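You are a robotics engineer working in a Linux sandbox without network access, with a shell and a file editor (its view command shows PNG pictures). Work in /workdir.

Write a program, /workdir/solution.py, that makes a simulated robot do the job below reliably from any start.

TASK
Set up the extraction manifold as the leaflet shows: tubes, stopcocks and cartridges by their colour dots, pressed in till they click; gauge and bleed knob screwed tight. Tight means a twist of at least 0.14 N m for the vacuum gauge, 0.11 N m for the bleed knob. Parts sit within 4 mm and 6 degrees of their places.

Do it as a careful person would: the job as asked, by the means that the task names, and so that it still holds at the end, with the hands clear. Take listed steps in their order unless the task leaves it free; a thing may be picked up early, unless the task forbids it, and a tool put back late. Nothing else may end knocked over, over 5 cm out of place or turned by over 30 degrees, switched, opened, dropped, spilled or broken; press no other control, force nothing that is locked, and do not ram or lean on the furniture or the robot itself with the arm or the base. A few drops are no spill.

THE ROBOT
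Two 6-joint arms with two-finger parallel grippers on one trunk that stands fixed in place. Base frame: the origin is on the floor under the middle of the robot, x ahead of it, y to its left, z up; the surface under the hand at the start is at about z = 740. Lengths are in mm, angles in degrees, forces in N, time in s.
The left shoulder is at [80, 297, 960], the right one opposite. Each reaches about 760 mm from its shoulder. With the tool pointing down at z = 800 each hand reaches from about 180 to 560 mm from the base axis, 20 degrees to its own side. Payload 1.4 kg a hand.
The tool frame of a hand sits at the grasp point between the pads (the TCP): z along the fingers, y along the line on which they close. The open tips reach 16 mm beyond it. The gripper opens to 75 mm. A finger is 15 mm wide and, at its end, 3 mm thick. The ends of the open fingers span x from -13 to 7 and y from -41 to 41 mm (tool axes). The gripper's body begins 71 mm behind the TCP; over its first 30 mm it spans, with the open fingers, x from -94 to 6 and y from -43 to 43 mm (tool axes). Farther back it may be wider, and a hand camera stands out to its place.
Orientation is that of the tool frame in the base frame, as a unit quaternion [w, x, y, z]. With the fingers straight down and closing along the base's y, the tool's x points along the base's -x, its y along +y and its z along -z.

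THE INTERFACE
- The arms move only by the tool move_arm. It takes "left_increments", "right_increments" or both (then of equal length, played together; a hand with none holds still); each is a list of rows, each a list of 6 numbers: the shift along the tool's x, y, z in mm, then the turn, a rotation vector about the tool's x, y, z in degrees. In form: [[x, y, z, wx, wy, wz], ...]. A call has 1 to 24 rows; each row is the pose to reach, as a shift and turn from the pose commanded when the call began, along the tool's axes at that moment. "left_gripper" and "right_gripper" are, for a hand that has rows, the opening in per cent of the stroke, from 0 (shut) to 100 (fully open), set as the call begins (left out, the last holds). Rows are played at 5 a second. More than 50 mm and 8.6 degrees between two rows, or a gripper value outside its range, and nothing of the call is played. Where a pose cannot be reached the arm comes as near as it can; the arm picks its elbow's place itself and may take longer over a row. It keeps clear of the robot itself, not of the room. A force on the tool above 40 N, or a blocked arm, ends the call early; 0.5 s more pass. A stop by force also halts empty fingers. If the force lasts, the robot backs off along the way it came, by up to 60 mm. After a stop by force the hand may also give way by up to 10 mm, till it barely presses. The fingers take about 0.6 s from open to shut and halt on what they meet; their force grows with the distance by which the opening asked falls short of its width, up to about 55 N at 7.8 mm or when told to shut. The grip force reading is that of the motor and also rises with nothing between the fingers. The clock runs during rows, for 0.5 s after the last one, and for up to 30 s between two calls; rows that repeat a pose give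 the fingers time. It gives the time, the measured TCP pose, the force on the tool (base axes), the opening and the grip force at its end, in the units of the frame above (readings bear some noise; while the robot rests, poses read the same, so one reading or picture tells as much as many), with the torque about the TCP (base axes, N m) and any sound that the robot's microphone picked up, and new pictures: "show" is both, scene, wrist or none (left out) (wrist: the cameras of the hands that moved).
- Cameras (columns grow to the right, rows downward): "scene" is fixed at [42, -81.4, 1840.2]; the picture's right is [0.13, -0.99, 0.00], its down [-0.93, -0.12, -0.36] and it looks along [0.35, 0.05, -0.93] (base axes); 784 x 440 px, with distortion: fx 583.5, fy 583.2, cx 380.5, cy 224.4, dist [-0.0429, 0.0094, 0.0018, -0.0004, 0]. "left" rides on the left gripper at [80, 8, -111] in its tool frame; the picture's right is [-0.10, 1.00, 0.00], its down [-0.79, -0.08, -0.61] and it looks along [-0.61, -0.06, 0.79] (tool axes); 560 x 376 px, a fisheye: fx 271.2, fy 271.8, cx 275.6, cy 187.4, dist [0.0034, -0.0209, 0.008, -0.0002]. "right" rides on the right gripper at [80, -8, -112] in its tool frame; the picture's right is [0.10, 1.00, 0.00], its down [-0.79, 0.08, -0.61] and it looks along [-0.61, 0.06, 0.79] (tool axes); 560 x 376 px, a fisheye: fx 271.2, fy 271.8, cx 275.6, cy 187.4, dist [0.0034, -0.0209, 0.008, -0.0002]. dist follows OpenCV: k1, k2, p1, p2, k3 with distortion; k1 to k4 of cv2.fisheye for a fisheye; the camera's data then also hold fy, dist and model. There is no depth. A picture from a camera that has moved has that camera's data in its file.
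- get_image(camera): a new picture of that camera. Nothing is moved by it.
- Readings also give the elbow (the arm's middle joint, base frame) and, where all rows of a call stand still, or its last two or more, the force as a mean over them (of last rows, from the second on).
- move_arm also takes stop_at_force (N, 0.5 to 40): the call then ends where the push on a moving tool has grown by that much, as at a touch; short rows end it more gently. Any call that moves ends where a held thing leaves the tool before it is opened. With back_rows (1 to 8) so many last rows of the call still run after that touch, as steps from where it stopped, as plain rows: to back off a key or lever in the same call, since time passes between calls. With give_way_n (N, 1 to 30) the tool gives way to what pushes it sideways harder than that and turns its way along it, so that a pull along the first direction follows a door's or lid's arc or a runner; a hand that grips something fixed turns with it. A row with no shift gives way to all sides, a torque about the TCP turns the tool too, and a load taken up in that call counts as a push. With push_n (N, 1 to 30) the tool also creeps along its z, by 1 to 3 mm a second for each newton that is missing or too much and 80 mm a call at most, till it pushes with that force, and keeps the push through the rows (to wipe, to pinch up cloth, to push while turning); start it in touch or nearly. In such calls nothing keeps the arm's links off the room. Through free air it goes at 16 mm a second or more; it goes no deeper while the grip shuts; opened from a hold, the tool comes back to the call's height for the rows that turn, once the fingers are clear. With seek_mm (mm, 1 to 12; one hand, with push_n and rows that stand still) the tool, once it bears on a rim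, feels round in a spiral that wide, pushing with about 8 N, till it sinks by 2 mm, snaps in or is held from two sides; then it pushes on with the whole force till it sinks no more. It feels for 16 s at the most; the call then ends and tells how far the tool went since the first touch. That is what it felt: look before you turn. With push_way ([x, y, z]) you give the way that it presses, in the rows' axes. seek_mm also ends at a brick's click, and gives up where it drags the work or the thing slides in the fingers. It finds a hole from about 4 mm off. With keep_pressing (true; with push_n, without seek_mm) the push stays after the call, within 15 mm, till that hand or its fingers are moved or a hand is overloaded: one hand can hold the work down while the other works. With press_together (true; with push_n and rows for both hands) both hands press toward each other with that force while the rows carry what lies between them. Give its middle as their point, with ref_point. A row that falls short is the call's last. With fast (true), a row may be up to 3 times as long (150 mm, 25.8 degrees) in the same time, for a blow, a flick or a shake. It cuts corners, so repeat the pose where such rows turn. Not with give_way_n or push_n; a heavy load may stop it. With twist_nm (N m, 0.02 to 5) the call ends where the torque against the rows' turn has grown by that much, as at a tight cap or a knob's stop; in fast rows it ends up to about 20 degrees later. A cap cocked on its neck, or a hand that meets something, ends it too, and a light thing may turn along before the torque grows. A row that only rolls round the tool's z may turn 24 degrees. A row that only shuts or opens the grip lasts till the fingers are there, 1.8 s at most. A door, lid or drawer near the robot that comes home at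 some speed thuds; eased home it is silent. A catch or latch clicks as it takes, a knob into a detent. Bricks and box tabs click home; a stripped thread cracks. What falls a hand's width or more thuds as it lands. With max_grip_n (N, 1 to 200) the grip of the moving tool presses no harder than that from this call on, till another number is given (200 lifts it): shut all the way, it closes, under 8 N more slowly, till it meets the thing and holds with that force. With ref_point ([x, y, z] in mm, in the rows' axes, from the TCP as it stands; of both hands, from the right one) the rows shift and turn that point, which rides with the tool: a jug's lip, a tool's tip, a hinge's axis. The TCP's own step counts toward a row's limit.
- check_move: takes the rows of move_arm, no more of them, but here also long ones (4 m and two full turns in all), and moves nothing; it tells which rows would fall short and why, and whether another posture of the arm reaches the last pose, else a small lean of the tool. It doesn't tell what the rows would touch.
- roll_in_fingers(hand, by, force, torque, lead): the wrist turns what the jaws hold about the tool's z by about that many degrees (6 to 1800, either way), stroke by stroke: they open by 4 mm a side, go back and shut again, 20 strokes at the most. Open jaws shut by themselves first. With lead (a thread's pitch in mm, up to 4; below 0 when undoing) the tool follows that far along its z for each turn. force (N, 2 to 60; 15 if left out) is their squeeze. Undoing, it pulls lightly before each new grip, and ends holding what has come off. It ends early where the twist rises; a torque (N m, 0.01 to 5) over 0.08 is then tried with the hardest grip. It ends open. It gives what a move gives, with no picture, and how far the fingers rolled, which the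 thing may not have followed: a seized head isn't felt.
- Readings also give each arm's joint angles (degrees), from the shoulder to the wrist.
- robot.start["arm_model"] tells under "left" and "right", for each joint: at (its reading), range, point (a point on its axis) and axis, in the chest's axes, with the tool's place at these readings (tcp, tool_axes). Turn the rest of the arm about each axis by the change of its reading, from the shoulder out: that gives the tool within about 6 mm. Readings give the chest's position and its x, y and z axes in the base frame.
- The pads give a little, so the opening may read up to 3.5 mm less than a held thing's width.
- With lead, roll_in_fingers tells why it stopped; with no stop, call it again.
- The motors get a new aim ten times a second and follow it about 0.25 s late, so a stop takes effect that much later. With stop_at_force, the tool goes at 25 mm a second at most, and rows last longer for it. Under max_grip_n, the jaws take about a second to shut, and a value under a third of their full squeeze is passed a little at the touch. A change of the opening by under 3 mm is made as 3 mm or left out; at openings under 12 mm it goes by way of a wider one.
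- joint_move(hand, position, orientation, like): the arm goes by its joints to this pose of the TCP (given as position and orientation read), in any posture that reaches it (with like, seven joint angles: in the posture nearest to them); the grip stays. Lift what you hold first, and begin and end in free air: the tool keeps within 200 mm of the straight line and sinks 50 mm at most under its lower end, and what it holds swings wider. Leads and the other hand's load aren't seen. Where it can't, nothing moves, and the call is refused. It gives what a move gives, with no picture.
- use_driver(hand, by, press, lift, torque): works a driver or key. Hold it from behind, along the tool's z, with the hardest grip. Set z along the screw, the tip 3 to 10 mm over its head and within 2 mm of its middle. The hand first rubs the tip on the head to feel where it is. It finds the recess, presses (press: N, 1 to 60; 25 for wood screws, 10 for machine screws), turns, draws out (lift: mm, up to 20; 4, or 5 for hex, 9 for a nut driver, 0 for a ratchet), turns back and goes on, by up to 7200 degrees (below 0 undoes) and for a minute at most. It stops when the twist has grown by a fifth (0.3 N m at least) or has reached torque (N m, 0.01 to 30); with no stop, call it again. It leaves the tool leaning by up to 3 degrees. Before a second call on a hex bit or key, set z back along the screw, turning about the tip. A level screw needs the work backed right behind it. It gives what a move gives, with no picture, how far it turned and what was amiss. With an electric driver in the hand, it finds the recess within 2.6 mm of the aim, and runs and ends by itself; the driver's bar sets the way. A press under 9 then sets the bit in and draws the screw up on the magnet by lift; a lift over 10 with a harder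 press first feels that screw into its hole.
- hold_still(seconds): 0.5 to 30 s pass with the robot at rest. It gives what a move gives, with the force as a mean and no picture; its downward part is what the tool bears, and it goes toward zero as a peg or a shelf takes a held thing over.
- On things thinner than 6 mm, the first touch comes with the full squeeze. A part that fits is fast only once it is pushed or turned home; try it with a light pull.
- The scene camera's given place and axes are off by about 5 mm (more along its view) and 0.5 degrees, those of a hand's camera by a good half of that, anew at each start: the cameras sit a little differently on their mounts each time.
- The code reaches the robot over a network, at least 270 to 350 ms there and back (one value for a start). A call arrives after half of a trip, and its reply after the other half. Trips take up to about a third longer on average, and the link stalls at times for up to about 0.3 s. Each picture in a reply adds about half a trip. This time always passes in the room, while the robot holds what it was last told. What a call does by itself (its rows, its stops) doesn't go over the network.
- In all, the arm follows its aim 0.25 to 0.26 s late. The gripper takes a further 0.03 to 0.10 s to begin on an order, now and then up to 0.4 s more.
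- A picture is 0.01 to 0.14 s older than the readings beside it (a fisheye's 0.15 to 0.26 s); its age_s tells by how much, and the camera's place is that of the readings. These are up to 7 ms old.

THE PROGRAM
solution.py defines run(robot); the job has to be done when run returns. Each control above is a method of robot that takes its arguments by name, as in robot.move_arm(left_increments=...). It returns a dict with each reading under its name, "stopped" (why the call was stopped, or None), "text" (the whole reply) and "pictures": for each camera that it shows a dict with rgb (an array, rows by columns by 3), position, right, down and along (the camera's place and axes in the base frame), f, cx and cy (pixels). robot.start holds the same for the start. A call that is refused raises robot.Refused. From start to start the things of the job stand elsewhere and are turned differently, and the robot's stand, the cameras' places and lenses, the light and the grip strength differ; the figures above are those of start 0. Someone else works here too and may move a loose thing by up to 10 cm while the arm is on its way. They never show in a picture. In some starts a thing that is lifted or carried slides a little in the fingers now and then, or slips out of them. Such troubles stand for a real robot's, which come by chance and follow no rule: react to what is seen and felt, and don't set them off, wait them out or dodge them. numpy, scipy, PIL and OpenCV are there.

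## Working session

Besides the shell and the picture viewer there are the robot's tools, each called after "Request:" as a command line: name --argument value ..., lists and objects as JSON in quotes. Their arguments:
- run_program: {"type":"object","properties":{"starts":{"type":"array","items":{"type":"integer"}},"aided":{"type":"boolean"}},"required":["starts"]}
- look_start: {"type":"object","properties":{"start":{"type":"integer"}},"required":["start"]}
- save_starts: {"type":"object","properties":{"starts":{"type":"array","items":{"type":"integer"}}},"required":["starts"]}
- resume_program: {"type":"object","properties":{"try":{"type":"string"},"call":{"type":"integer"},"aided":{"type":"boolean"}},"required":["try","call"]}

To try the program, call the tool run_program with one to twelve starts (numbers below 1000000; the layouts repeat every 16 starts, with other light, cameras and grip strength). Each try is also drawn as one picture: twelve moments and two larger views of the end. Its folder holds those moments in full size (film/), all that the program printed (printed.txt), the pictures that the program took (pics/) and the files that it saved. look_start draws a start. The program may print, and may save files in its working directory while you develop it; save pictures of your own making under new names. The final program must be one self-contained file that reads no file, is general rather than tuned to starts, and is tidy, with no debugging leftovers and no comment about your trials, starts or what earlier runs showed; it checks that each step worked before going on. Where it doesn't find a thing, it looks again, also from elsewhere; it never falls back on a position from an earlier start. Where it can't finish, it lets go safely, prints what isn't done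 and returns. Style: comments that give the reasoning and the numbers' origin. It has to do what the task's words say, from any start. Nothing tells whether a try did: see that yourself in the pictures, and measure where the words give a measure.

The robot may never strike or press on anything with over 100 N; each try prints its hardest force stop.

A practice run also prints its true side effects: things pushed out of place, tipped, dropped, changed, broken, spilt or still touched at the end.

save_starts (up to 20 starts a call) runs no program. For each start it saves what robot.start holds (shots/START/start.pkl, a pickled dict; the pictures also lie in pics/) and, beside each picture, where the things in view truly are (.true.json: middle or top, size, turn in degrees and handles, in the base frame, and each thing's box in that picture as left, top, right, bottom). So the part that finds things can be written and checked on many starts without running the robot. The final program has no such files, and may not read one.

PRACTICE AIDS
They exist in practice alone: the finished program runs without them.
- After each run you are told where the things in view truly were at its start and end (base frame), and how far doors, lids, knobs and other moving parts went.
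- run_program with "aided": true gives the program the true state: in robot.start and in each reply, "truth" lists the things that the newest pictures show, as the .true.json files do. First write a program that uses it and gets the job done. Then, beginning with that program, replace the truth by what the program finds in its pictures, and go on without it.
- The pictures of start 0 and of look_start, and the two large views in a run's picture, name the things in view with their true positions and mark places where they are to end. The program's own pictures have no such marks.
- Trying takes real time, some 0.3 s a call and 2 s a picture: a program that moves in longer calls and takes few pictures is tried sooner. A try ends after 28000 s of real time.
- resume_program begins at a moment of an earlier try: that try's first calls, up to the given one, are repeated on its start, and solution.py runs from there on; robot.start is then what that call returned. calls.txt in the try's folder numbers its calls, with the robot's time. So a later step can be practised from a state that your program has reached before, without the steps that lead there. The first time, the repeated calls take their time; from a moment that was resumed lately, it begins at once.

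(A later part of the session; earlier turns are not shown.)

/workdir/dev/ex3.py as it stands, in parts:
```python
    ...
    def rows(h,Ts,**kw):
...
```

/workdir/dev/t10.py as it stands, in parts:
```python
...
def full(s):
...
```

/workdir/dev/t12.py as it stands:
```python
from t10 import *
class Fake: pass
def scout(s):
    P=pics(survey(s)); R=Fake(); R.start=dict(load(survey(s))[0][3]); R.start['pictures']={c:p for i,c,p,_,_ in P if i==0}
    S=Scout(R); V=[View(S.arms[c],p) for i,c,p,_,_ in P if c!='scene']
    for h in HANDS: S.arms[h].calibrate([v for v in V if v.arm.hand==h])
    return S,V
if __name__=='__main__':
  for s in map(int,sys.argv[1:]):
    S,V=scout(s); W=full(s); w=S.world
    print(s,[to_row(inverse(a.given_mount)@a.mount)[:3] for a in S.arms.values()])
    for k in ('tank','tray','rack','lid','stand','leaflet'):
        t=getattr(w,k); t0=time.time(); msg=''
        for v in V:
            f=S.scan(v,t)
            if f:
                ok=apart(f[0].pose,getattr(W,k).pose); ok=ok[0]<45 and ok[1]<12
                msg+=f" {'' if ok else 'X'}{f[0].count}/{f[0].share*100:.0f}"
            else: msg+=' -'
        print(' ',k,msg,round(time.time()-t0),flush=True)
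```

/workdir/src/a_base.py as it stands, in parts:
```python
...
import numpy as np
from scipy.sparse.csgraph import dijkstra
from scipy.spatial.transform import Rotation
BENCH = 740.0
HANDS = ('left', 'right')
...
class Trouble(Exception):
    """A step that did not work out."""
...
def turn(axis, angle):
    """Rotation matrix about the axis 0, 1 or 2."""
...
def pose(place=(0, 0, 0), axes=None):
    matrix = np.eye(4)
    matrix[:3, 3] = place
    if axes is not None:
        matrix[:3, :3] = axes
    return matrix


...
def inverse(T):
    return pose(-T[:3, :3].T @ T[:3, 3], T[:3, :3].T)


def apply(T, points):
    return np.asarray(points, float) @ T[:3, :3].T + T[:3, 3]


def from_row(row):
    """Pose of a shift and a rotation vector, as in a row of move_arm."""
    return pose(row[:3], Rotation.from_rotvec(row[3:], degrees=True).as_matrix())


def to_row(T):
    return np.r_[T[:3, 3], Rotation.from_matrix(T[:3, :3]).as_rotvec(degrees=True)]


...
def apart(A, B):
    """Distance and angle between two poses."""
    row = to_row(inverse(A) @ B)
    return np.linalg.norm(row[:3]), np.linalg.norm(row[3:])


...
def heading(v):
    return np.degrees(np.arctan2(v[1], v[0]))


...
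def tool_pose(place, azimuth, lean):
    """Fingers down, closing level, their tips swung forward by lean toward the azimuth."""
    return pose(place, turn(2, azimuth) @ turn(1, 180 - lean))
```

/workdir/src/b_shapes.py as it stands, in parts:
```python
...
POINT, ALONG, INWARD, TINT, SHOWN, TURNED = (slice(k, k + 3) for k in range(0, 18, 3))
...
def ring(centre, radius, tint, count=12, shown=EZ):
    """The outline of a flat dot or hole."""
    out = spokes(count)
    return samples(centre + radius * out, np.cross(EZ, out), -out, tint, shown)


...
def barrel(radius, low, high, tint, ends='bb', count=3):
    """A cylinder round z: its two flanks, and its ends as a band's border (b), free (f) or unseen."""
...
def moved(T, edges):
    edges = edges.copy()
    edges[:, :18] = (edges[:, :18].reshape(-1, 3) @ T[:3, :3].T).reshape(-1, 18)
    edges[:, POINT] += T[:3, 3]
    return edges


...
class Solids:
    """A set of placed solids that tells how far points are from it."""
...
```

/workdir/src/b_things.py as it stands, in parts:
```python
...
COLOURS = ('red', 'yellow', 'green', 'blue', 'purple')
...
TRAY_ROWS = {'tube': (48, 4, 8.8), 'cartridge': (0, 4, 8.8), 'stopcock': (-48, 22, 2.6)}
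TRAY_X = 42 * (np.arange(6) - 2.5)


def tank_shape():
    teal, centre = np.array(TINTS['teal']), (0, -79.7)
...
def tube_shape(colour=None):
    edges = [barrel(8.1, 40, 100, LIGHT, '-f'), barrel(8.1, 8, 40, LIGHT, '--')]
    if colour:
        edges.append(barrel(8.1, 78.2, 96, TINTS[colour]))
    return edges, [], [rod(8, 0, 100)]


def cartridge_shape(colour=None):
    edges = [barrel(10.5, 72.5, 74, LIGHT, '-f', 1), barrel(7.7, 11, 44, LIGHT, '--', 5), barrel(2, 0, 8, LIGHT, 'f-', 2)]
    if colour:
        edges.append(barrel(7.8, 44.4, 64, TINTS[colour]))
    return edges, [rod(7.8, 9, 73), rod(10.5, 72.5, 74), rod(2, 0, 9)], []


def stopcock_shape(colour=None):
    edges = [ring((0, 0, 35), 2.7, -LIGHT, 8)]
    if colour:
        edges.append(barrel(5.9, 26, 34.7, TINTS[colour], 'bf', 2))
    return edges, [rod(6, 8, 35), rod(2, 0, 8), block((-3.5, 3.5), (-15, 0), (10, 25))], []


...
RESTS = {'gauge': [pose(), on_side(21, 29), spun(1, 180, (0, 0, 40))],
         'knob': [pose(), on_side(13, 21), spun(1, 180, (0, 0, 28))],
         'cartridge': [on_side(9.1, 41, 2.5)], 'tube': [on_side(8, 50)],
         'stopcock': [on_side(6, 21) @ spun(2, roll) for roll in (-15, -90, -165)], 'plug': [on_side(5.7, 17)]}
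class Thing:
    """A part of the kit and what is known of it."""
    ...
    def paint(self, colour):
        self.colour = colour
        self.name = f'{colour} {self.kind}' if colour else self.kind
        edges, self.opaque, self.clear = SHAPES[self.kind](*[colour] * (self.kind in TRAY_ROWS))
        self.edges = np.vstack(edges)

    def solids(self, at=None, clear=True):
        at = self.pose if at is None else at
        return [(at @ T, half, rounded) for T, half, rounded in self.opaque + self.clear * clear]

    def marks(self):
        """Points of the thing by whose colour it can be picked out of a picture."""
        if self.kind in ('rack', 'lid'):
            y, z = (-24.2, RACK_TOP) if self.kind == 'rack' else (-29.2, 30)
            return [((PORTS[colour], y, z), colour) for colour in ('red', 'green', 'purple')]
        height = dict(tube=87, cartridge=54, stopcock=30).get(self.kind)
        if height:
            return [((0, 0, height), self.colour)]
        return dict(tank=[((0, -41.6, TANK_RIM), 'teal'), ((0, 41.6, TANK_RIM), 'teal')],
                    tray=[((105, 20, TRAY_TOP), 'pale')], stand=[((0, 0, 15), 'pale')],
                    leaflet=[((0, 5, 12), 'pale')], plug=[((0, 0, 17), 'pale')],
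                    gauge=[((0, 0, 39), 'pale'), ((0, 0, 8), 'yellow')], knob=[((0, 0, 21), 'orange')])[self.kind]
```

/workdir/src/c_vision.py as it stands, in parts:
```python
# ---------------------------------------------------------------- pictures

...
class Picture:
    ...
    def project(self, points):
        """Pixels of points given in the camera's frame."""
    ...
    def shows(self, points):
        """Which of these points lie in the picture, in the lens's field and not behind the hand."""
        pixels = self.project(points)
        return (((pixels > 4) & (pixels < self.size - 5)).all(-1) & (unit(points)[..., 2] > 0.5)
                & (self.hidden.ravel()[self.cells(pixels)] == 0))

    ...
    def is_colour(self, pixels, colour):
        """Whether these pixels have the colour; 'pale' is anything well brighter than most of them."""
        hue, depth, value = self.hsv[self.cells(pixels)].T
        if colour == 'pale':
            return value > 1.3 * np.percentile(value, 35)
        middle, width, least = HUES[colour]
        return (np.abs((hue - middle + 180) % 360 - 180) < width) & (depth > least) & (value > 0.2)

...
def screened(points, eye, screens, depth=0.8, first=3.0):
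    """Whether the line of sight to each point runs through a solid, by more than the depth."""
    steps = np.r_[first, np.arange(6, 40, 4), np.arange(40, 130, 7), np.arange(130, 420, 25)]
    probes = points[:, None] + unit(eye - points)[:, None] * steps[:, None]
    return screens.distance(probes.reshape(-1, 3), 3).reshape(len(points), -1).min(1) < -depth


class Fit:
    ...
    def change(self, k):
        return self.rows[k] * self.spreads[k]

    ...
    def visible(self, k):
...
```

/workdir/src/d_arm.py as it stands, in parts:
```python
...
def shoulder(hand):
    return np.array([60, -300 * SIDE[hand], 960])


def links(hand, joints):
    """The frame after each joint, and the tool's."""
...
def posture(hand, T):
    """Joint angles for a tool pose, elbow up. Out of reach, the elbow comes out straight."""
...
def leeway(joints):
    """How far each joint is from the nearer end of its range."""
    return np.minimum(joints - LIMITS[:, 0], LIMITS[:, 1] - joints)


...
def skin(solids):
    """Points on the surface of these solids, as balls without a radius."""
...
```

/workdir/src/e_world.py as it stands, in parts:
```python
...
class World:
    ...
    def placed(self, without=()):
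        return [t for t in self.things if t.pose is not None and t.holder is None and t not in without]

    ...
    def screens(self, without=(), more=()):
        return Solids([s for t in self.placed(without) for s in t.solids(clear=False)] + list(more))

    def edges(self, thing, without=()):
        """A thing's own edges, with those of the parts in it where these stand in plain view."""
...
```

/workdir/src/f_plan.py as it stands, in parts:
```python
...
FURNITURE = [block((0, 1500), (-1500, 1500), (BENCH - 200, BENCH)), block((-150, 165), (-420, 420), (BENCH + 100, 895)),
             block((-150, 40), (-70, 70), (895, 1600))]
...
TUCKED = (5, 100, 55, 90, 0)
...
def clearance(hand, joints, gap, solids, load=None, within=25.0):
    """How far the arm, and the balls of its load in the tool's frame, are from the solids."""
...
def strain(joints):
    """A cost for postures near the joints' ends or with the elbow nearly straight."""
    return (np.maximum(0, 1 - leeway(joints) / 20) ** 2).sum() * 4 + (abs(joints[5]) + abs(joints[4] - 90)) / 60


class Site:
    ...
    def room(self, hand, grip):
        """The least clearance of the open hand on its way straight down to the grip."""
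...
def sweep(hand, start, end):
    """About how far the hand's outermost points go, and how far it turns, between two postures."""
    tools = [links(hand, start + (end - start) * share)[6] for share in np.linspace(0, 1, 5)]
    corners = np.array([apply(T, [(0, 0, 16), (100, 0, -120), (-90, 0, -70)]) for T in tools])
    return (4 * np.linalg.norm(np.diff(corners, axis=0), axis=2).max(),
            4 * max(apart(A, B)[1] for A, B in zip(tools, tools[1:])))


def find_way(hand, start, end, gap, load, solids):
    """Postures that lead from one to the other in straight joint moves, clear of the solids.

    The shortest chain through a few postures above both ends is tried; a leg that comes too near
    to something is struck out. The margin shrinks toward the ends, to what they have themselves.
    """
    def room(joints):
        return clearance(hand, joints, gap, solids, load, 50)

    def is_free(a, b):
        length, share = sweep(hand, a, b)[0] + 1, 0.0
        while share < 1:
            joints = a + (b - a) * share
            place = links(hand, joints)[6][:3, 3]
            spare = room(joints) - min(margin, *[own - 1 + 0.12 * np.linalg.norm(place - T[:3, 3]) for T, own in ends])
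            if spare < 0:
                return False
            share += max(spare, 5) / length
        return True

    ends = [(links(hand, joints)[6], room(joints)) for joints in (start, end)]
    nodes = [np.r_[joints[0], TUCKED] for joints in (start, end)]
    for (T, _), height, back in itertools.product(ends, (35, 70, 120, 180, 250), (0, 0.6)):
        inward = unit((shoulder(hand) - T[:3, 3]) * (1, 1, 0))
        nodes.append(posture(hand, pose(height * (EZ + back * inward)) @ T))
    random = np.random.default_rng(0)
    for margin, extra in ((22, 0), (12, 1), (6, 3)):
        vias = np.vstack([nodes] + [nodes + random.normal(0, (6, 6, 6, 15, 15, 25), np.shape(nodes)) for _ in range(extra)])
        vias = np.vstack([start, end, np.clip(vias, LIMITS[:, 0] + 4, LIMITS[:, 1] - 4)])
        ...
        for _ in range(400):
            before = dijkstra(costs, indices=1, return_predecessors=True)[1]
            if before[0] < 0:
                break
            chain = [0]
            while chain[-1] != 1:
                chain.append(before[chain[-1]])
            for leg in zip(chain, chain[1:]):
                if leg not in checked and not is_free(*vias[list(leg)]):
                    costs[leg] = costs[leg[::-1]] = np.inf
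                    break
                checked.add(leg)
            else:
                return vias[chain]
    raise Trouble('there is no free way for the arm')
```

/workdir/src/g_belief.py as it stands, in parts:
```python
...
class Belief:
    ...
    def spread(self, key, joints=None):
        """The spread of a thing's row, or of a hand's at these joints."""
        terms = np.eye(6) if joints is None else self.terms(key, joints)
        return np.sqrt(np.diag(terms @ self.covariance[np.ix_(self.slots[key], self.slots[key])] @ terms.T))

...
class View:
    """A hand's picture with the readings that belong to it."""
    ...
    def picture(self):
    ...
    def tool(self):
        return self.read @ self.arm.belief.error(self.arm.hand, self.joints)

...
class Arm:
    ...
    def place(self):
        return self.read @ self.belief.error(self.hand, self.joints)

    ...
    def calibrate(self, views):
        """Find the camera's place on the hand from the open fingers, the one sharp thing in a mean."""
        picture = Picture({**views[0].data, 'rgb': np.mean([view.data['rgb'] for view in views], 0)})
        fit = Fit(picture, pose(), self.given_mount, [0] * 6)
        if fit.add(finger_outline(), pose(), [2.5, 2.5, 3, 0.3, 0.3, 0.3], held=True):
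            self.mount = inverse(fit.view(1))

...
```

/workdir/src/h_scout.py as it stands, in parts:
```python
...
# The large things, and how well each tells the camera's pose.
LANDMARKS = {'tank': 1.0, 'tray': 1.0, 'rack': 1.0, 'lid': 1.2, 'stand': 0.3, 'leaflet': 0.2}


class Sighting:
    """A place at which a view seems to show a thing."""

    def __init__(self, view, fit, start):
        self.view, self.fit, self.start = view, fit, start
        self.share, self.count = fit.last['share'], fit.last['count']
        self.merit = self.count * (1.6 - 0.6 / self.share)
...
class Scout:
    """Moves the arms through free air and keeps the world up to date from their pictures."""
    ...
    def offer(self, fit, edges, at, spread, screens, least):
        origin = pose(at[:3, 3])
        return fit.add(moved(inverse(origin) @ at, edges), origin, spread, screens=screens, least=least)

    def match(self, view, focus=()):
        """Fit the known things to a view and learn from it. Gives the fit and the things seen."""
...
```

View /workdir/v/a.png

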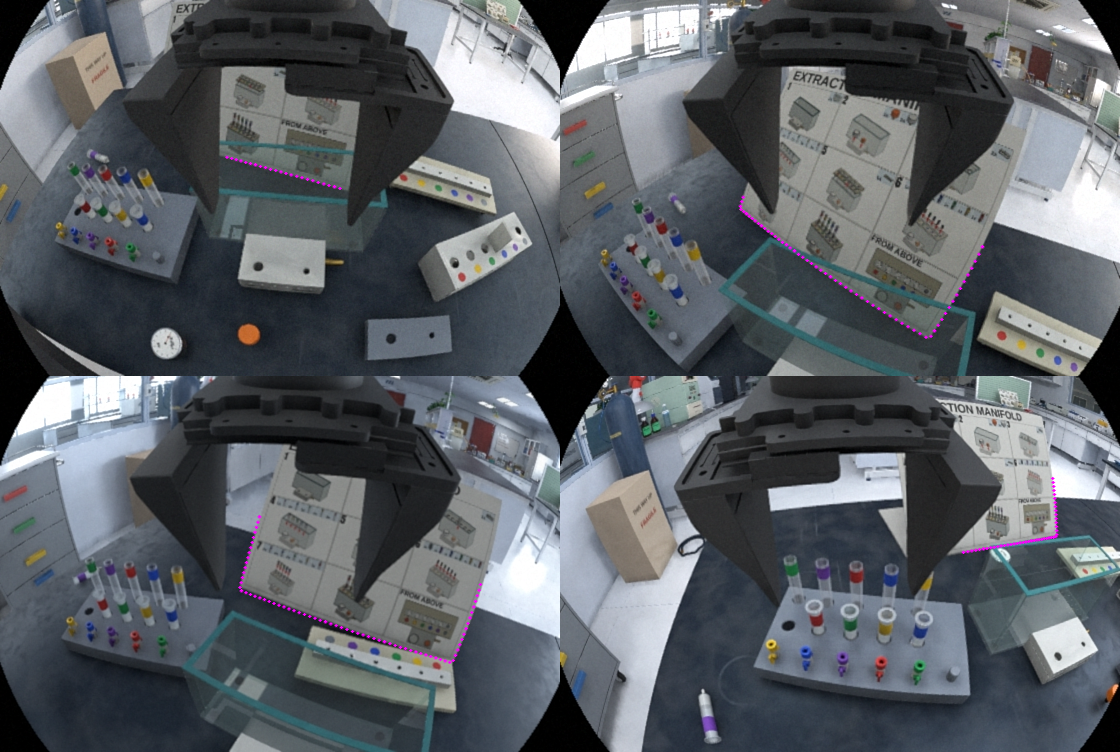

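```bash
cd /workdir/dev && cat > t13.py <<'E'
from t12 import *
for s,i in ((0,7),(12,7)):
    S,V=scout(s); W=full(s); w=S.world; v=V[i]
    for k in ('tank','rack','lid'): getattr(w,k).pose=getattr(W,k).pose
    S.match(v); p=v.picture()
    T=W.leaflet.pose
    for scr in (None,w.screens([],w.leaflet.solids(T,False))):
        fit = Fit(p, v.tool(), v.arm.mount, [0.1] * 3 + [0.01] * 3)
        k=S.offer(fit,w.leaflet.edges,T,[4,4,4,1,1,2.5],scr,.45); print(k,fit.last['share'],fit.last['count'],k and fit.change(1))
    print(w.edges(w.leaflet).shape, Thing('leaflet').marks())
E
python t13.py; grep -n "EITHER\|LEAST" ../src/*.py | head
```

```text
None 0.016666666666666666 1 None
None 0.016666666666666666 1 None
(72, 20) [((0, 5, 12), 'pale')]
None 0.027777777777777776 2 None
None 0.028169014084507043 2 None
(72, 20) [((0, 5, 12), 'pale')]
../src/b_shapes.py:7:LEAST, EITHER = 18, 19
../src/b_shapes.py:70:    edges[:, EITHER] = 1
../src/c_vision.py:105:        slope = np.where(edges[:, EITHER, None], np.abs(slope), slope)
../src/c_vision.py:117:    return np.where(edges[:, EITHER], np.abs(vote) - 0.2, vote)
../src/c_vision.py:123:    return (((sight * edges[:, SHOWN]).sum(-1) > edges[:, LEAST])
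```

```bash
cd /workdir && python - <<'E'
p='/workdir/src/b_shapes.py'; s=open(p).read()
s=s.replace("    edges[:, :18] = (edges[:, :18].reshape(-1, 3) @ T[:3, :3].T).reshape(-1, 18)\n","    for part in (POINT, ALONG, INWARD, SHOWN, TURNED):\n        edges[:, part] = edges[:, part] @ T[:3, :3].T\n")
open(p,'w').write(s)
E
cd dev && (python t12.py 0 12 > o1.txt 2>&1 & python t12.py 3 8 > o2.txt 2>&1; wait; cat o1.txt o2.txt)
```

```text
0 [array([0.71, 0.54, 8.32]), array([-1.94, -1.37, -1.36])]
  tank  139/100 156/97 153/99 X45/98 143/100 149/100 132/100 118/100 151/100 167/96 - 147/99 147/99 166/100 9
  tray  X84/52 193/95 - - - - 204/90 195/84 116/56 194/93 - 195/92 102/86 - 15
  rack  140/99 - 150/99 X93/63 143/99 X78/50 136/96 - - - - - - 111/88 6
  lid  137/96 - 80/95 201/100 102/99 201/100 137/96 128/99 - - - - - - 5
  stand  78/100 X42/54 78/100 X50/64 78/100 X46/59 78/100 X41/53 X41/53 X43/55 X46/59 X41/53 X42/54 78/100 12
  leaflet  26/100 X45/62 X27/59 X44/61 X37/51 65/90 24/96 57/93 X50/81 X36/51 53/82 32/73 60/83 67/93 8
12 [array([ 0.17, -1.88, -0.6 ]), array([ 1.46, -1.01, -1.33])]
  tank  120/100 164/92 164/100 60/100 136/99 147/99 133/99 120/100 147/100 112/69 - 162/94 152/100 159/98 9
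  tray  - X93/70 - X31/63 - - - - - 66/46 171/82 168/95 X98/52 142/97 15
  rack  140/96 - 144/100 X67/48 130/99 - 141/95 - - - - 117/94 - 127/93 6
  lid  - - - 142/76 77/66 186/92 59/65 188/93 121/92 - - - 151/77 116/73 7
  stand  78/100 X46/59 78/100 X49/63 78/100 X48/62 78/100 X52/67 X37/47 X32/49 - 78/100 X45/58 78/100 12
  leaflet  X35/76 X18/82 X34/74 43/63 X33/46 X52/72 24/92 57/79 46/94 X35/51 X39/63 X32/51 X43/60 X46/64 9
3 [array([ 0.25,  1.88, -3.7 ]), array([-1.5 , -1.6 , -0.41])]
  tank  86/100 - 191/99 125/100 - 183/100 141/100 168/100 134/100 - 79/99 140/98 186/100 - 10
  tray  - - - - 179/80 178/77 X9/53 - - 79/95 216/94 - 155/78 197/94 15
  rack  140/97 - 151/100 61/100 121/100 X94/64 135/95 X50/49 - - - - - - 6
  lid  102/91 - 94/95 200/99 79/96 196/98 126/94 130/97 X37/58 - - - - - 6
  stand  78/100 - 78/100 X44/56 78/100 X39/50 78/100 X44/56 X36/63 X13/87 X36/46 X45/58 X43/55 X64/82 11
  leaflet  X48/74 X41/75 X34/59 56/98 X17/77 50/100 X14/82 68/94 41/95 - X30/65 X9/60 X31/46 X35/52 10
8 [array([-0.16, -0.53,  2.35]), array([ 2.66, -0.33, -1.33])]
  tank  X42/46 - 190/98 129/100 116/99 161/100 102/100 153/99 114/100 - - X135/92 X173/96 - 8
  tray  - - X63/47 - 179/77 177/83 - 197/88 X83/56 - X125/54 X9/47 198/94 168/90 17
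  rack  61/100 - 90/100 105/89 103/97 133/94 78/99 88/88 - - - - - - 6
  lid  - - 188/95 162/99 119/92 181/95 - - - - - - - - 6
  stand  78/100 - 71/91 X54/69 78/100 X37/54 78/100 X48/62 X41/62 - - X42/54 X36/46 X78/100 14
  leaflet  X35/78 X44/77 X47/85 66/92 - 59/82 X24/96 71/99 38/100 X16/67 X40/56 X15/75 X42/64 55/76 8
```

```bash
cd /workdir && python - <<'E'
p='/workdir/src/h_scout.py'; s=open(p).read()
s=s.replace('''LANDMARKS = {'tank': 1.0, 'tray': 1.0, 'rack': 1.0, 'lid': 1.2, 'stand': 0.3, 'leaflet': 0.2}
''','''LANDMARKS = {'tank': 1.0, 'tray': 1.0, 'rack': 1.0, 'lid': 1.2, 'stand': 0.3, 'leaflet': 0.2}
# The merit that a thing in good view reaches and that other things taken for it do not.
CONVINCING = dict(tank=110, tray=150, rack=110, lid=140, stand=68, leaflet=52,
                  gauge=36, knob=18, cartridge=18, tube=18, stopcock=12, plug=12)
# The survey: rings round the shoulder (radius, lean) and the first joint's angles on each. At 990
# the hand is over all but the leaflet, which stands beyond the outer ring.
TOUR = ((210, 0, (-45, 5, 55)), (310, 5, (45, 15, -15, -45)), (400, 22, (-25, 5, 35)))
PARKED = np.array([-50, *TUCKED])
''')
s+='''
    def obstacles(self, without=()):
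        return Solids(FURNITURE + [s for t in self.world.placed(without) for s in t.solids()])

    def travel(self, arm, end, opening=None):
        """Move an arm to a posture or a pose, after the other one has got out of the way."""
        for other in self.arms.values():
            if other is not arm and np.abs(other.joints - PARKED).max() > 10 and end is not PARKED:
                self.travel(other, PARKED)
        end = posture(arm.hand, end) if end.ndim == 2 else end
        load = skin(arm.load.solids(arm.hold)) if arm.load else None
        way = find_way(arm.hand, posture(arm.hand, arm.place()), end, arm.gap, load, self.obstacles(), opening)
        for k, joints in enumerate(way[1:], 2):
            arm.swing(joints, opening=opening if k == len(way) else None)

    def tour(self, move):
        """Pictures of the whole bench from both hands."""
        views = []
        for arm in (self.arms['right'], self.arms['left']):
            for radius, lean, swings in TOUR:
                for swing in swings:
                    joints = posture(arm.hand, tool_pose(shoulder(arm.hand) + (radius, 0, 30), 0, lean))
                    move(arm, np.r_[swing, joints[1:]], opening=STROKE)
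                    views.append(arm.view())
            move(arm, PARKED)
        return views

    def look_at(self, point, skip=0):
        """Point a hand at a spot from close by; `skip` passes over the views that were best."""
        options, solids, screens = [], self.obstacles(), self.world.screens()
        glass = Solids(self.world.tank.solids() if self.world.tank.pose is not None else [])
        for hand, aside, lean, distance in itertools.product(HANDS, range(-90, 91, 30), (0, 20, 40), (100, 150, 220)):
            T = tool_pose(point, heading(point - shoulder(hand)) + aside, lean) @ pose((0, 0, -distance))
            joints, eye = posture(hand, T), apply(T, self.arms[hand].mount[:3, 3])
            if leeway(joints).min() > 5 and clearance(hand, joints, STROKE, solids) > 20:
                hidden = [screened(point[None], eye, some, 0, 25)[0] for some in (screens, glass)]
                options.append((strain(joints) + distance / 25 + abs(lean - 25) / 15 + 20 * hidden[0] + 3 * hidden[1], hand, T))
        chosen = []
        for _, hand, T in sorted(options, key=lambda option: option[0]):
            if all(apart(T, other)[1] > 45 for _, other in chosen):
                chosen.append((hand, T))
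        if not chosen:
            raise Trouble('no hand can look there')
        hand, T = chosen[skip % len(chosen)]
        self.travel(self.arms[hand], T, STROKE)
        return self.arms[hand].view()

    def inspect(self, thing, point, radius, tries=2):
        """Look for a thing round a spot from close by, and take it into the world if it is there."""
        area = [(max(middle - radius, low), min(middle + radius, high)) for middle, (low, high) in zip(point, AREA)]
        for skip in range(tries):
            view = self.look_at(np.array([*point[:2], BENCH + 20]), skip)
            self.match(view)
            sightings = self.scan(view, thing, area)
            if sightings and sightings[0].merit >= CONVINCING[thing.kind]:
                self.accept(thing, sightings[0])
                self.match(view, [thing])
                return True
        return False

    def search(self, thing, views):
        """Find a thing in the views of a tour: whatever looks like it gets a closer look."""
        doubtful, tried = [], []

        def holds(sighting):
            middle = apply(sighting.pose, thing.edges[:, POINT].mean(0))
            if any(np.linalg.norm(middle - other) < 25 for other in tried):
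                return False
            tried.append(middle)
            return self.inspect(thing, middle, 50 if thing.kind in RESTS else 170)

        for view in views:
            for sighting in self.scan(view, thing)[:2]:
                if sighting.merit >= 0.8 * CONVINCING[thing.kind] and sighting.share > 0.75 and holds(sighting):
                    return
                doubtful.append(sighting)
        if not any(holds(sighting) for sighting in sorted(doubtful, key=lambda s: -s.merit)[:8]):
            raise Trouble(f'the {thing.name} is not to be seen')

    def read_tray(self, views):
        """Tell by their bands' colours which parts stand in which holes of the tray."""
        world = self.world
        holes = [(kind, world.tray.pose @ pose((x, y, z))) for kind, (y, z, _) in TRAY_ROWS.items() for x in TRAY_X]
        screens = world.screens(more=[s for kind, T in holes for s in Thing(kind).solids(T)])
        votes, counts = np.zeros((len(holes), len(COLOURS))), np.full(len(holes), 1e-6)
        for view in views:
            picture, camera = view.picture(), view.camera()
            for k, (kind, T) in enumerate(holes):
                radius, low, high = BANDS[kind]
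                toward = heading(camera[:3, 3] - T[:3, 3])
                band = np.array([T[:3, 3] + turn(2, toward + side) @ (radius, 0, z)
                                 for side in (-35, 0, 35) for z in np.linspace(low + 2, high - 2, 4)])
                seen = apply(inverse(camera), band[~screened(band, camera[:3, 3], screens)])
                seen = seen[picture.shows(seen) & (np.linalg.norm(seen, axis=1) < 450)]
                votes[k] += [picture.is_colour(picture.project(seen), colour).sum() for colour in COLOURS]
                counts[k] += len(seen)
        shares = votes / counts[:, None]
        for row, kind in enumerate(TRAY_ROWS):
            table = shares[6 * row:6 * row + 6].T
            for part, colour, hole in zip(world.parts[kind], *linear_sum_assignment(-table)):
                part.paint(COLOURS[colour])
                if table[colour, hole] > 0.3:
                    part.pose, part.seat = holes[6 * row + hole][1], world.tray
        world.plug.pose, world.plug.seat = holes[12 + shares[12:].max(1).argmin()][1], world.tray
        world.stocked = True

    def survey(self):
        world = self.world
        self.arms['left'].swing(PARKED)
        views = self.tour(lambda arm, joints, **options: arm.swing(joints, **options))
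        for arm in self.arms.values():
            arm.calibrate([view for view in views if view.arm is arm])
        large, best = [getattr(world, kind) for kind in LANDMARKS], {}
        for view in views:
            self.match(view)
            for thing in large:
                for sighting in self.scan(view, thing)[:1] if thing.pose is None else ():
                    if sighting.merit >= CONVINCING[thing.kind] and sighting.share > 0.8:
                        self.accept(thing, sighting)
                    elif thing not in best or sighting.merit > best[thing].merit:
                        best[thing] = sighting
        if world.leaflet.pose is None and world.leaflet in best:
            self.accept(world.leaflet, best[world.leaflet])
        for view in views:
            self.match(view)
        for thing in large:
            if thing.pose is None:
                self.search(thing, views)
        close = self.look_at(apply(world.tray.pose, (0, -10, 100)))
        self.match(close)
        self.read_tray(views + [close])
        for thing in world.things:
            if thing.pose is None:
                self.search(thing, views)
'''
open(p,'w').write(s)
p='/workdir/src/b_things.py'; s=open(p).read()
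s=s.replace("TRAY_X = 42 * (np.arange(6) - 2.5)\n","TRAY_X = 42 * (np.arange(6) - 2.5)\n# The coloured band of a part: its radius, and the heights between which it lies.\nBANDS = {'tube': (8.1, 78.2, 96), 'cartridge': (7.8, 44.4, 64), 'stopcock': (5.9, 26, 34.7)}\n")
s=s.replace("barrel(8.1, 78.2, 96, TINTS[colour])","barrel(*BANDS['tube'], TINTS[colour])").replace("barrel(7.8, 44.4, 64, TINTS[colour])","barrel(*BANDS['cartridge'], TINTS[colour])").replace("barrel(5.9, 26, 34.7, TINTS[colour], 'bf', 2)","barrel(*BANDS['stopcock'], TINTS[colour], 'bf', 2)")
s=s.replace('''        height = dict(tube=87, cartridge=54, stopcock=30).get(self.kind)
        if height:
            return [((0, 0, height), self.colour)]''','''        if self.kind in BANDS:
            return [((0, 0, np.mean(BANDS[self.kind][1:])), self.colour)]''')
open(p,'w').write(s)
p='/workdir/src/a_base.py'; s=open(p).read()
s=s.replace('from scipy.sparse','from scipy.optimize import linear_sum_assignment\nfrom scipy.sparse')
open(p,'w').write(s)
p='/workdir/src/c_vision.py'; s=open(p).read()
s=s.replace("    return screens.distance(probes.reshape(-1, 3), 3).reshape(len(points), -1).min(1) < -depth","    return screens.distance(probes.reshape(-1, 3), 3).reshape(len(points), -1).min(1) < -depth")
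open(p,'w').write(s)
p='/workdir/src/f_plan.py'; s=open(p).read()
s=s.replace("def find_way(hand, start, end, gap, load, solids):","def find_way(hand, start, end, gap, load, solids, opening=None):")
s=s.replace('''    def room(joints):
        return clearance(hand, joints, gap, solids, load, 50)

    def is_free(a, b):
        length, share = sweep(hand, a, b)[0] + 1, 0.0''','''    def room(joints, gaps):
        return min(clearance(hand, joints, some, solids, load, 50) for some in gaps)

    def is_free(leg):
        a, b = vias[list(leg)]
        length, share = sweep(hand, a, b)[0] + 1, 0.0''')
s=s.replace("            spare = room(joints) - min(margin, *[own - 1 + 0.12 * np.linalg.norm(place - T[:3, 3]) for T, own in ends])\n",
"""            spare = room(joints, [gap] if leg[1] != 1 or opening is None else [opening] + [gap] * (share * length < 60))
            spare -= min(margin, *[own - 1 + 0.12 * np.linalg.norm(place - T[:3, 3]) for T, own in ends])
""")
s=s.replace("    ends = [(links(hand, joints)[6], room(joints)) for joints in (start, end)]","    ends = [(links(hand, joints)[6], room(joints, [some])) for joints, some in ((start, gap), (end, opening or gap))]")
s=s.replace("not is_free(*vias[list(leg)])","not is_free(leg)")
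s=s.replace("shrinks toward the ends, to what they have themselves.\n","shrinks toward the ends, to what they have themselves.\n    The fingers take their new opening as the last leg begins.\n")
open(p,'w').write(s)
E
cat > dev/harness.py <<'E'


# ================================================================ development only
import pickle, time, sys, re, os, traceback, glob
np.set_printoptions(precision=1,suppress=True,linewidth=220)
class Log:
    def __init__(s,r,n=0):
        s.r=r; s.start=r.start; s.Refused=r.Refused; s.f=open('log.pkl','wb'); s.n=n; s.put('start',{},r.start); s.truth={}
    def put(s,name,kw,out):
        o=out
        if isinstance(out,dict):
            o=dict(out)
            if 'pictures' in o: o['pictures']={c:{k:(cv2.imencode('.png',v)[1].tobytes() if k=='rgb' else v) for k,v in p.items()} for c,p in o['pictures'].items()}
        pickle.dump((s.n,name,kw,o),s.f); s.f.flush(); s.n+=1
    def __getattr__(s,name):
        def call(**kw):
            try: out=getattr(s.r,name)(**kw)
            except s.r.Refused as e:
                s.put(name,kw,{'refused':str(e)}); raise
            s.put(name,kw,out); s.last=out
            for t in out.get('truth') or []: s.truth[t['name']]=t
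            return out
        return call
LOG=None; T0=time.time(); OUT=None
def say(*a):
    print(f'[{LOG.n-1} {time.time()-T0:.0f}s]',*a,file=OUT,flush=True)
def drawfit(fit,sc=2):
    p=fit.picture; im=cv2.resize(p.rgb,None,fx=sc,fy=sc,interpolation=cv2.INTER_CUBIC)
    for k,it in enumerate(fit.items,1):
        for u in p.project(apply(fit.view(k),fit.visible(k)[:,POINT])): cv2.circle(im,tuple(np.round(((u+.5)*sc-.5)*4).astype(int)),4,(0,255,0) if it['held'] else (255,0,255),-1,cv2.LINE_AA,2)
    return im
_match=Scout.match
def match(self,view,*a,**k):
    before=view.tool(); sp=self.belief.spread(view.arm.hand,view.joints)
    fit,seen=_match(self,view,*a,**k)
    say('look',view.arm.hand[0],'d',to_row(inverse(before)@view.tool()),' '.join(f"{t.name.replace(' ','_')}:{fit.items[n-1]['count']}/{fit.items[n-1]['share']*100:.0f}" for t,n in seen.items()))
    if view.n==LOG.n-1: cv2.imwrite(f'f{view.n:04d}.jpg',drawfit(fit)[::-1,::-1,::-1],[1,85])
    return fit,seen
Scout.match=match
_vi=View.__init__
def vi(self,*a): _vi(self,*a); self.n=LOG.n-1
View.__init__=vi
_accept=Scout.accept
def accept(self,thing,s):
    _accept(self,thing,s); say('found',thing.name,'in',s.view.n,s.count,round(s.share,2),thing.pose[:3,3],thing.pose[:3,2],round(heading(thing.pose[:,0]),1))
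Scout.accept=accept
_scan=Scout.scan
def scan(self,view,thing,*a):
    r=_scan(self,view,thing,*a)
    if r and (a or thing.kind in RESTS): say('scan',thing.name,view.n,' '.join(f'{s.merit:.0f}/{s.share*100:.0f}@{s.pose[0,3]:.0f},{s.pose[1,3]:.0f}^{s.pose[2,2]:.0f}' for s in r[:3]))
    return r
Scout.scan=scan
_play=Arm.play
def play(self,rows,opening=None,**o):
    r0=self.read; ok=_play(self,rows,opening,**o); want=r0@from_row(np.array(rows[-1],float))
    extra=[l[:150] for l in self.text.split('\n') if not re.match(r'(left|right)_|time|chest|stops so|(left|right) joints allow|truth',l)]
    say(self.hand[0],len(rows),'d',self.read[:3,3]-r0[:3,3],'err',self.read[:3,3]-want[:3,3],round(apart(self.read,want)[1],1),'at',self.place()[:3,3],'F',self.force,'gap',self.gap,{**o,**({} if opening is None else {'open':round(float(opening),1)})} or '',*extra)
    return ok
Arm.play=play
class Pk(pickle.Pickler):
    def persistent_id(s,o):
        if isinstance(o,Log): return 'LOG'
        if isinstance(o,type) and globals().get(o.__name__) is o and o.__module__==Scout.__module__: return o.__name__
class Un(pickle.Unpickler):
    def persistent_load(s,n): return LOG if n=='LOG' else globals()[n]
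def checkpoint(job,tag=''):
    with open(f's{LOG.n-1:04d}.pkl','wb') as f: Pk(f).dump(job)
    say('CHECKPOINT',tag)
def begin(robot,resume=None):
    global LOG,OUT
    OUT=open('trace.txt','w')
    if resume and robot.start['time']>0:
        LOG=Log(robot,resume[1]); job=Un(open(glob.glob(f'/workdir/runs/{resume[0]}*/s{resume[1]:04d}.pkl')[0],'rb')).load()
        return LOG,job
    LOG=Log(robot); return LOG,None
E
cat > dev/mk.sh <<'E'
#!/bin/bash
cd /workdir; cat src/*.py dev/harness.py dev/$1 > solution.py; python -m py_compile solution.py && rm -rf __pycache__
E
chmod +x dev/mk.sh
cat > dev/x1.py <<'E'
def run(robot):
    robot,job=begin(robot)
    job=Scout(robot)
    try: job.survey()
    except Exception: traceback.print_exc(file=sys.stdout)
    checkpoint(job)
    for t in job.world.things: say(t.name,None if t.pose is None else (t.pose[:3,3],t.pose[:3,2],round(heading(t.pose[:,0]),1)))
E
dev/mk.sh x1.py
```

```text
(no output)
```

Request:
run_program --starts '[1]'

```text
start 1: the program ran to its end; ended at 91 s after 46 calls; force stops 0; side effects: none; picture: runs/010_start1/film.png
truly, at the start (base frame, mm): manifold rack middle [404.0, -276.0, 794.0], turned 4.0 degrees; manifold lid middle [564.0, -378.0, 761.0], turned -172.0 degrees; red collection tube middle [377.0, 203.0, 794.0], turned -95.0 degrees; yellow collection tube middle [369.0, 119.0, 794.0], turned -95.0 degrees; green collection tube middle [385.0, 286.0, 794.0], turned -95.0 degrees; blue collection tube middle [373.0, 161.0, 794.0], turned -95.0 degrees; purple collection tube middle [381.0, 245.0, 794.0], turned -95.0 degrees; red stopcock middle [275.0, 170.0, 779.0], turned -95.0 degrees; red extraction cartridge middle [334.0, 249.0, 781.0],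 turned -95.0 degrees; yellow stopcock middle [287.0, 296.0, 779.0], turned -95.0 degrees; yellow extraction cartridge middle [326.0, 166.0, 781.0], turned -95.0 degrees; green stopcock middle [271.0, 129.0, 779.0], turned -95.0 degrees; green extraction cartridge middle [330.0, 207.0, 781.0], turned -95.0 degrees; blue stopcock middle [283.0, 254.0, 779.0], turned -95.0 degrees; blue extraction cartridge middle [322.0, 124.0, 781.0], turned -95.0 degrees; purple stopcock middle [279.0, 212.0, 779.0], turned -95.0 degrees
truly, at the end (base frame, mm): manifold rack middle [404.0, -276.0, 794.0], turned 4.0 degrees; manifold lid middle [564.0, -378.0, 761.0], turned -172.0 degrees; red collection tube middle [377.0, 203.0, 794.0], turned -95.0 degrees; yellow collection tube middle [369.0, 119.0, 794.0], turned -95.0 degrees; green collection tube middle [385.0, 286.0, 794.0], turned -95.0 degrees; blue collection tube middle [373.0, 161.0, 794.0], turned -95.0 degrees; purple collection tube middle [381.0, 245.0, 794.0], turned -95.0 degrees; red stopcock middle [275.0, 170.0, 779.0], turned -95.0 degrees; red extraction cartridge middle [334.0, 249.0, 781.0], turned -95.0 degrees; yellow stopcock middle [287.0, 296.0, 779.0], turned -95.0 degrees; yellow extraction cartridge middle [326.0, 166.0, 781.0], turned -95.0 degrees; green stopcock middle [271.0, 129.0, 779.0], turned -95.0 degrees; green extraction cartridge middle [330.0, 207.0, 781.0], turned -95.0 degrees; blue stopcock middle [283.0, 254.0, 779.0], turned -95.0 degrees; blue extraction cartridge middle [322.0, 124.0, 781.0], turned -95.0 degrees; purple stopcock middle [279.0, 212.0, 779.0], turned -95.0 degrees
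Traceback (most recent call last):
  File "solution.py", line 1492, in run
    try: job.survey()
         ~~~~~~~~~~^^
  File "solution.py", line 1408, in survey
    close = self.look_at(apply(world.tray.pose, (0, -10, 100)))
  File "solution.py", line 1324, in look_at
    self.travel(self.arms[hand], T, STROKE)
    ~~~~~~~~~~~^^^^^^^^^^^^^^^^^^^^^^^^^^^^
  File "solution.py", line 1291, in travel
    way = find_way(arm.hand, posture(arm.hand, arm.place()), end, arm.gap, load, self.obstacles(), opening)
  File "solution.py", line 1008, in find_way
    if leg not in checked and not is_free(leg):
                                  ~~~~~~~^^^^^
  File "solution.py", line 982, in is_free
    spare = room(joints, [gap] if leg[1] != 1 or opening is None else [opening] + [gap] * (share * length < 60))
                                                                                  ~~~~~~^~~~~~~~~~~~~~~~~~~~~~~
TypeError: can't multiply sequence by non-int of type 'numpy.bool'
```

```bash
cd /workdir && sed -i 's/\[gap\] \* (share \* length < 60))/[gap] * bool(share * length < 60))/' src/f_plan.py && cut -c1-170 runs/010_start1/trace.txt | grep -v "look . d \[[-0. ]*\] $" | head -90; wc -l solution.py src/*
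```

```text
[1 3s] l 16 d [-58.6 256.6 -16.2] err [ 0.  -0.8 -0.3] 0.2 at [276.  556.6 976.4] F [1.1 1.  0. ] gap 75.1 
[2 7s] r 24 d [ -35.6 -444.     1.1] err [1.3 0.6 0.6] 0.1 at [ 237.  -434.   993.9] F [-1.4  1.5 -0.8] gap 75.1 {'open': 75.0}
[3 8s] r 5 d [-29.4 -14.8  -4.4] err [-0.9 -0.3 -0.5] 0.4 at [ 207.6 -448.8  989.5] F [-0.1 -0.7  0. ] gap 75.1 {'open': 75.0}
[5 12s] r 13 d [ 62.2 168.    0.8] err [0.6 0.7 0.3] 0.6 at [ 269.8 -281.   990.3] F [-0.6 -0.1 -0.3] gap 75.1 {'open': 75.0}
[7 16s] r 13 d [-90.1 152.5  -1.5] err [-0.5 -0.7 -0.9] 0.2 at [ 180.  -128.7  989.1] F [-0.3  0.6  1.2] gap 75.1 {'open': 75.0}
[9 19s] r 7 d [97.7 46.2  2.2] err [-1.2 -1.4  1.3] 0.3 at [278.  -82.2 991.3] F [-1.2 -0.3 -2. ] gap 75.1 {'open': 75.0}
[11 22s] r 10 d [  81.7 -136.6   -1.4] err [ 0.5  1.2 -0. ] 0.4 at [ 359.9 -218.6  990. ] F [-0.2  0.  -1.2] gap 75.1 {'open': 75.0}
[13 25s] r 10 d [  -0.5 -161.2   -2. ] err [ 0.1  0.4 -2. ] 0.1 at [ 359.5 -379.8  988. ] F [ 0.4 -0.2 -0.1] gap 75.1 {'open': 75.0}
[15 28s] r 10 d [ -80.4 -139.8    1.3] err [ 0.2 -0.4 -0.2] 0.2 at [ 279.4 -519.6  989.8] F [ 0.  -0.5  0.1] gap 75.1 {'open': 75.0}
[17 31s] r 9 d [141.8  51.5   0.8] err [-1.3  0.5  0.6] 0.3 at [ 421.2 -468.5  990.6] F [0.3 0.  0.4] gap 75.1 {'open': 75.0}
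[19 35s] r 12 d [ 37.5 203.5  -1.6] err [ 0.2 -0.2 -1. ] 0.5 at [ 458.7 -265.3  989. ] F [-0.5  0.8 -0.1] gap 75.1 {'open': 75.0}
[21 38s] r 12 d [-70.4 195.1   1.3] err [0.8 0.2 0. ] 0.2 at [388.5 -70.4 990. ] F [0.6 1.  1.2] gap 75.1 {'open': 75.0}
[23 43s] r 24 d [ -93.1 -473.4  -11.5] err [-0.7 -0.5  0.7] 0.2 at [ 295.9 -543.8  978.3] F [ 0.8 -0.6  0.5] gap 75.1 
[24 44s] r 4 d [-19.1 -12.8  -1.1] err [0.8 0.8 0.5] 0.1 at [ 276.8 -556.6  977.2] F [ 0.1 -0.1  0. ] gap 75.1 
[25 46s] l 8 d [ -66.9 -107.    12.7] err [ 0.6  1.1 -0.9] 0.4 at [209.1 449.6 989.1] F [ 1.5  0.8 -0.6] gap 75.1 {'open': 75.0}
[27 50s] l 13 d [  58.7 -169.6    0.9] err [-1.1 -1.5  0.5] 0.2 at [268.1 280.2 990.5] F [0.  0.2 0.5] gap 75.1 {'open': 75.0}
[29 53s] l 12 d [ -88.  -150.8   -1.3] err [-0.4  1.6 -0.5] 0.3 at [180.1 129.6 989.5] F [-0.3  0.  -0.2] gap 75.1 {'open': 75.0}
[31 56s] l 7 d [ 99.  -49.4   0.8] err [-0.2 -0.9  0.4] 0.3 at [279.   79.9 990.4] F [-1.2  1.1  0.1] gap 75.1 {'open': 75.0}
[33 60s] l 10 d [ 79.9 138.7  -2.5] err [-0.  -1.1 -1.7] 0.2 at [359.4 218.7 988.3] F [-0.3  0.4  0.4] gap 75.1 {'open': 75.0}
[35 62s] l 10 d [ -1.7 161.9   1.9] err [-1.5  0.2  0. ] 0.2 at [357.9 380.4 990. ] F [ 0.6 -1.1 -0.2] gap 75.1 {'open': 75.0}
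[37 66s] l 10 d [-78.1 139.6  -0.3] err [0.6 0.7 0.1] 0.3 at [279.8 519.9 990.1] F [0.4 0.9 0. ] gap 75.1 {'open': 75.0}
[39 69s] l 9 d [141.1 -50.5  -0.2] err [-1.1  0.7  0.1] 0.5 at [421.4 469.7 990.1] F [-2.8 -0.9 -0.9] gap 75.1 {'open': 75.0}
[41 72s] l 12 d [  37.4 -205.3   -1.9] err [ 0.4 -0.5 -1.4] 0.3 at [458.9 264.6 988.6] F [0.7 0.2 0.1] gap 75.1 {'open': 75.0}
[43 75s] l 12 d [ -72.  -194.     0.2] err [-0.8 -0.1 -1. ] 0.5 at [386.9  70.5 989. ] F [ 0.8 -0.7  1.1] gap 75.1 {'open': 75.0}
[45 80s] l 24 d [-88.6 471.4 -13.3] err [ 1.6 -1.2 -2. ] 0.3 at [298.2 542.  975.6] F [0.6 1.3 0.2] gap 75.1 
[46 82s] l 4 d [-23.4  15.9   1.1] err [-1.2  0.5  0. ] 0.2 at [274.8 557.9 976.7] F [0.6 1.  0.3] gap 75.1 
[46 83s] found rack in 4 131 0.9 [ 409.  -274.7  740. ] [0. 0. 1.] 4.1
[46 83s] found lid in 4 168 0.99 [ 570.4 -383.4  740. ] [ 0. -0.  1.] -172.0
[46 85s] look r d [ 4.5 -2.4  0.8  0.1  0.5 -1.1] rack:162/96
[46 85s] found tank in 6 142 0.99 [404.9 -85.3 740. ] [-0. -0.  1.] -85.4
[46 87s] found stand in 6 78 1.0 [ 240.3 -284.   740. ] [-0. -0.  1.] -85.5
[46 87s] look r d [0.3 1.  1.7 0.2 0.4 0.7] rack:129/93 tank:107/100 lid:87/95 stand:36/100
[46 89s] look r d [ 0.2 -0.2  0.7  0.1  0.1 -0. ] tank:180/100 rack:78/91 lid:96/89
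[46 90s] look r d [-0.4 -0.5 -1.4  0.1 -0.1  0. ] lid:164/94 tank:164/99 rack:132/96
[46 91s] look r d [-0.4 -0.5  0.1 -0.1  0.1 -0.1] lid:168/97 rack:124/92 tank:148/99
[46 92s] look r d [ 0.7 -0.4  0.2  0.   0.1 -0. ] lid:196/99 rack:103/90
[46 93s] look r d [-0.1  0.3  0.1  0.1  0.  -0.3] lid:190/99 rack:49/91
[46 94s] look r d [-0.1 -0.  -0.6 -0.1  0.  -0.1] lid:174/97 tank:86/100 rack:62/100
[46 95s] found leaflet in 20 68 0.94 [586.  -89.2 739.9] [0. 0. 1.] -85.0
[46 95s] look r d [ 1.   0.   0.6  0.   0.1 -0.1] tank:98/100 lid:41/93 leaflet:65/90
[46 97s] look l d [-0.6 -1.8 -1.3  1.1 -0.2 -5. ] tank:179/95
[46 98s] found tray in 28 204 0.95 [329.3 186.1 740. ] [ 0. -0.  1.] -95.3
[46 98s] look l d [ 2.9  0.3  1.9 -0.1  0.2 -0.1] tray:203/97 tank:79/95 leaflet:11/61
[46 98s] look l d [ 1.9 -1.1  0.4  0.1  0.1  0.3] tank:136/97 tray:166/94 stand:78/100 rack:34/94 leaflet:37/80
[46 98s] look l d [-0.3  0.1 -0.6 -0.   0.1  0. ] tank:199/100 tray:165/87 stand:66/100 leaflet:39/76
[46 98s] look l d [-0.3 -0.3 -0.1 -0.   0.  -0. ] tray:129/82 leaflet:47/96
[46 98s] look l d [-0.3  0.3  0.3 -0.1 -0.  -0.1] leaflet:15/100
[46 98s] look l d [ 0.2  1.   0.3 -0.1  0.1 -0. ] leaflet:58/83
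[46 98s] look l d [ 0.7  1.1 -0.2  0.1  0.1  0. ] rack:133/86 tank:188/98 stand:78/100 leaflet:41/79
[46 98s] look r d [ 0.3 -0.1  0.1 -0.1  0.   0. ] rack:133/91 lid:167/98 tank:73/99 stand:51/98 leaflet:35/74
[46 98s] look r d [-0.1 -0.6 -0.2 -0.  -0.2  0. ] rack:161/96 tank:142/99 tray:159/69 stand:78/100 lid:44/100 leaflet:25/93
[46 99s] look r d [0.2 0.8 0.4 0.  0.1 0.1] rack:127/92 tank:107/100 tray:69/88 lid:88/96 stand:36/100 leaflet:33/100
[46 99s] look r d [-0.2  1.2  0.6  0.1  0.  -0.2] tank:180/100 tray:69/79 rack:79/92 lid:96/90 leaflet:48/92
[46 99s] look r d [-0.2 -0.1 -0.9  0.  -0.1 -0. ] lid:166/95 tank:164/99 rack:133/96 tray:150/65 leaflet:23/100
[46 99s] look r d [-0.1 -0.3  0.1 -0.1  0.  -0. ] lid:168/97 rack:124/92 tank:148/99 leaflet:48/94
[46 99s] look r d [ 0.2 -0.   0.5  0.   0.1  0. ] lid:195/98 rack:105/92 leaflet:28/80
[46 99s] look r d [-0.  -0.7  0.3  0.  -0.   0.2] lid:190/99 rack:49/91 leaflet:34/87
[46 99s] look r d [-0.3 -0.4 -0.6 -0.1  0.  -0.1] lid:172/96 tank:86/100 rack:60/97 leaflet:68/94
[46 99s] look r d [ 0.5 -0.2  0.3  0.   0.1 -0.1] tray:178/77 tank:97/100 lid:41/93 leaflet:65/90
[46 99s] look l d [-0.  -1.  -0.3  0.2  0.  -0. ] tray:129/93
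[46 99s] look l d [-0.3  0.4  0.  -0.  -0.  -0.1] tank:178/95 tray:204/95
[46 99s] look l d [-0.2 -0.5  0.4 -0.  -0.  -0. ] tray:203/97 tank:79/95 leaflet:11/61
[46 100s] look l d [ 0.3 -1.1  0.2 -0.  -0.   0.2] tank:135/97 tray:165/94 stand:78/100 rack:34/94 leaflet:37/80
[46 100s] look l d [-0.1  0.1 -0.4 -0.   0.   0. ] tank:198/99 tray:165/87 stand:66/100 leaflet:39/76
[46 100s] look l d [-0.1 -0.   0.  -0.   0.   0. ] tray:128/82 leaflet:46/94
[46 100s] look l d [-0.1  0.1  0.1 -0.   0.  -0. ] leaflet:16/100
[46 100s] look l d [ 0.   0.5  0.1 -0.   0.  -0. ] leaflet:58/83
[46 100s] look l d [ 0.4  0.7 -0.4  0.1  0.  -0. ] rack:133/86 tank:188/98 stand:78/100 leaflet:40/77
[46 100s] CHECKPOINT 
[46 100s] tank (array([408.1, -89.2, 740.7]), array([-0.,  0.,  1.]), np.float64(-85.9))
[46 100s] rack (array([ 407.4, -276.2,  740.7]), array([-0.,  0.,  1.]), np.float64(4.5))
[46 100s] lid (array([ 567.5, -378.3,  739.3]), array([ 0., -0.,  1.]), np.float64(-171.5))
[46 100s] leaflet (array([586.2, -92.3, 739.7]), array([ 0., -0.,  1.]), np.float64(-85.2))
[46 100s] tray (array([328.1, 185.7, 739.7]), array([ 0., -0.,  1.]), np.float64(-95.1))
[46 100s] stand (array([ 241.6, -286.2,  739.9]), array([-0.,  0.,  1.]), np.float64(-86.0))
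[46 100s] gauge None
[46 100s] knob None
[46 100s] plug None
[46 100s] tube None
[46 100s] tube None
[46 100s] tube None
[46 100s] tube None
[46 100s] tube None
[46 100s] cartridge None
[46 100s] cartridge None
[46 100s] cartridge None
[46 100s] cartridge None
[46 100s] cartridge None
[46 100s] stopcock None
[46 100s] stopcock None
  1495 solution.py
    96 src/a_base.py
   119 src/b_shapes.py
   145 src/b_things.py
   296 src/c_vision.py
   122 src/d_arm.py
    40 src/e_world.py
   196 src/f_plan.py
   178 src/g_belief.py
   221 src/h_scout.py
  2908 total
```

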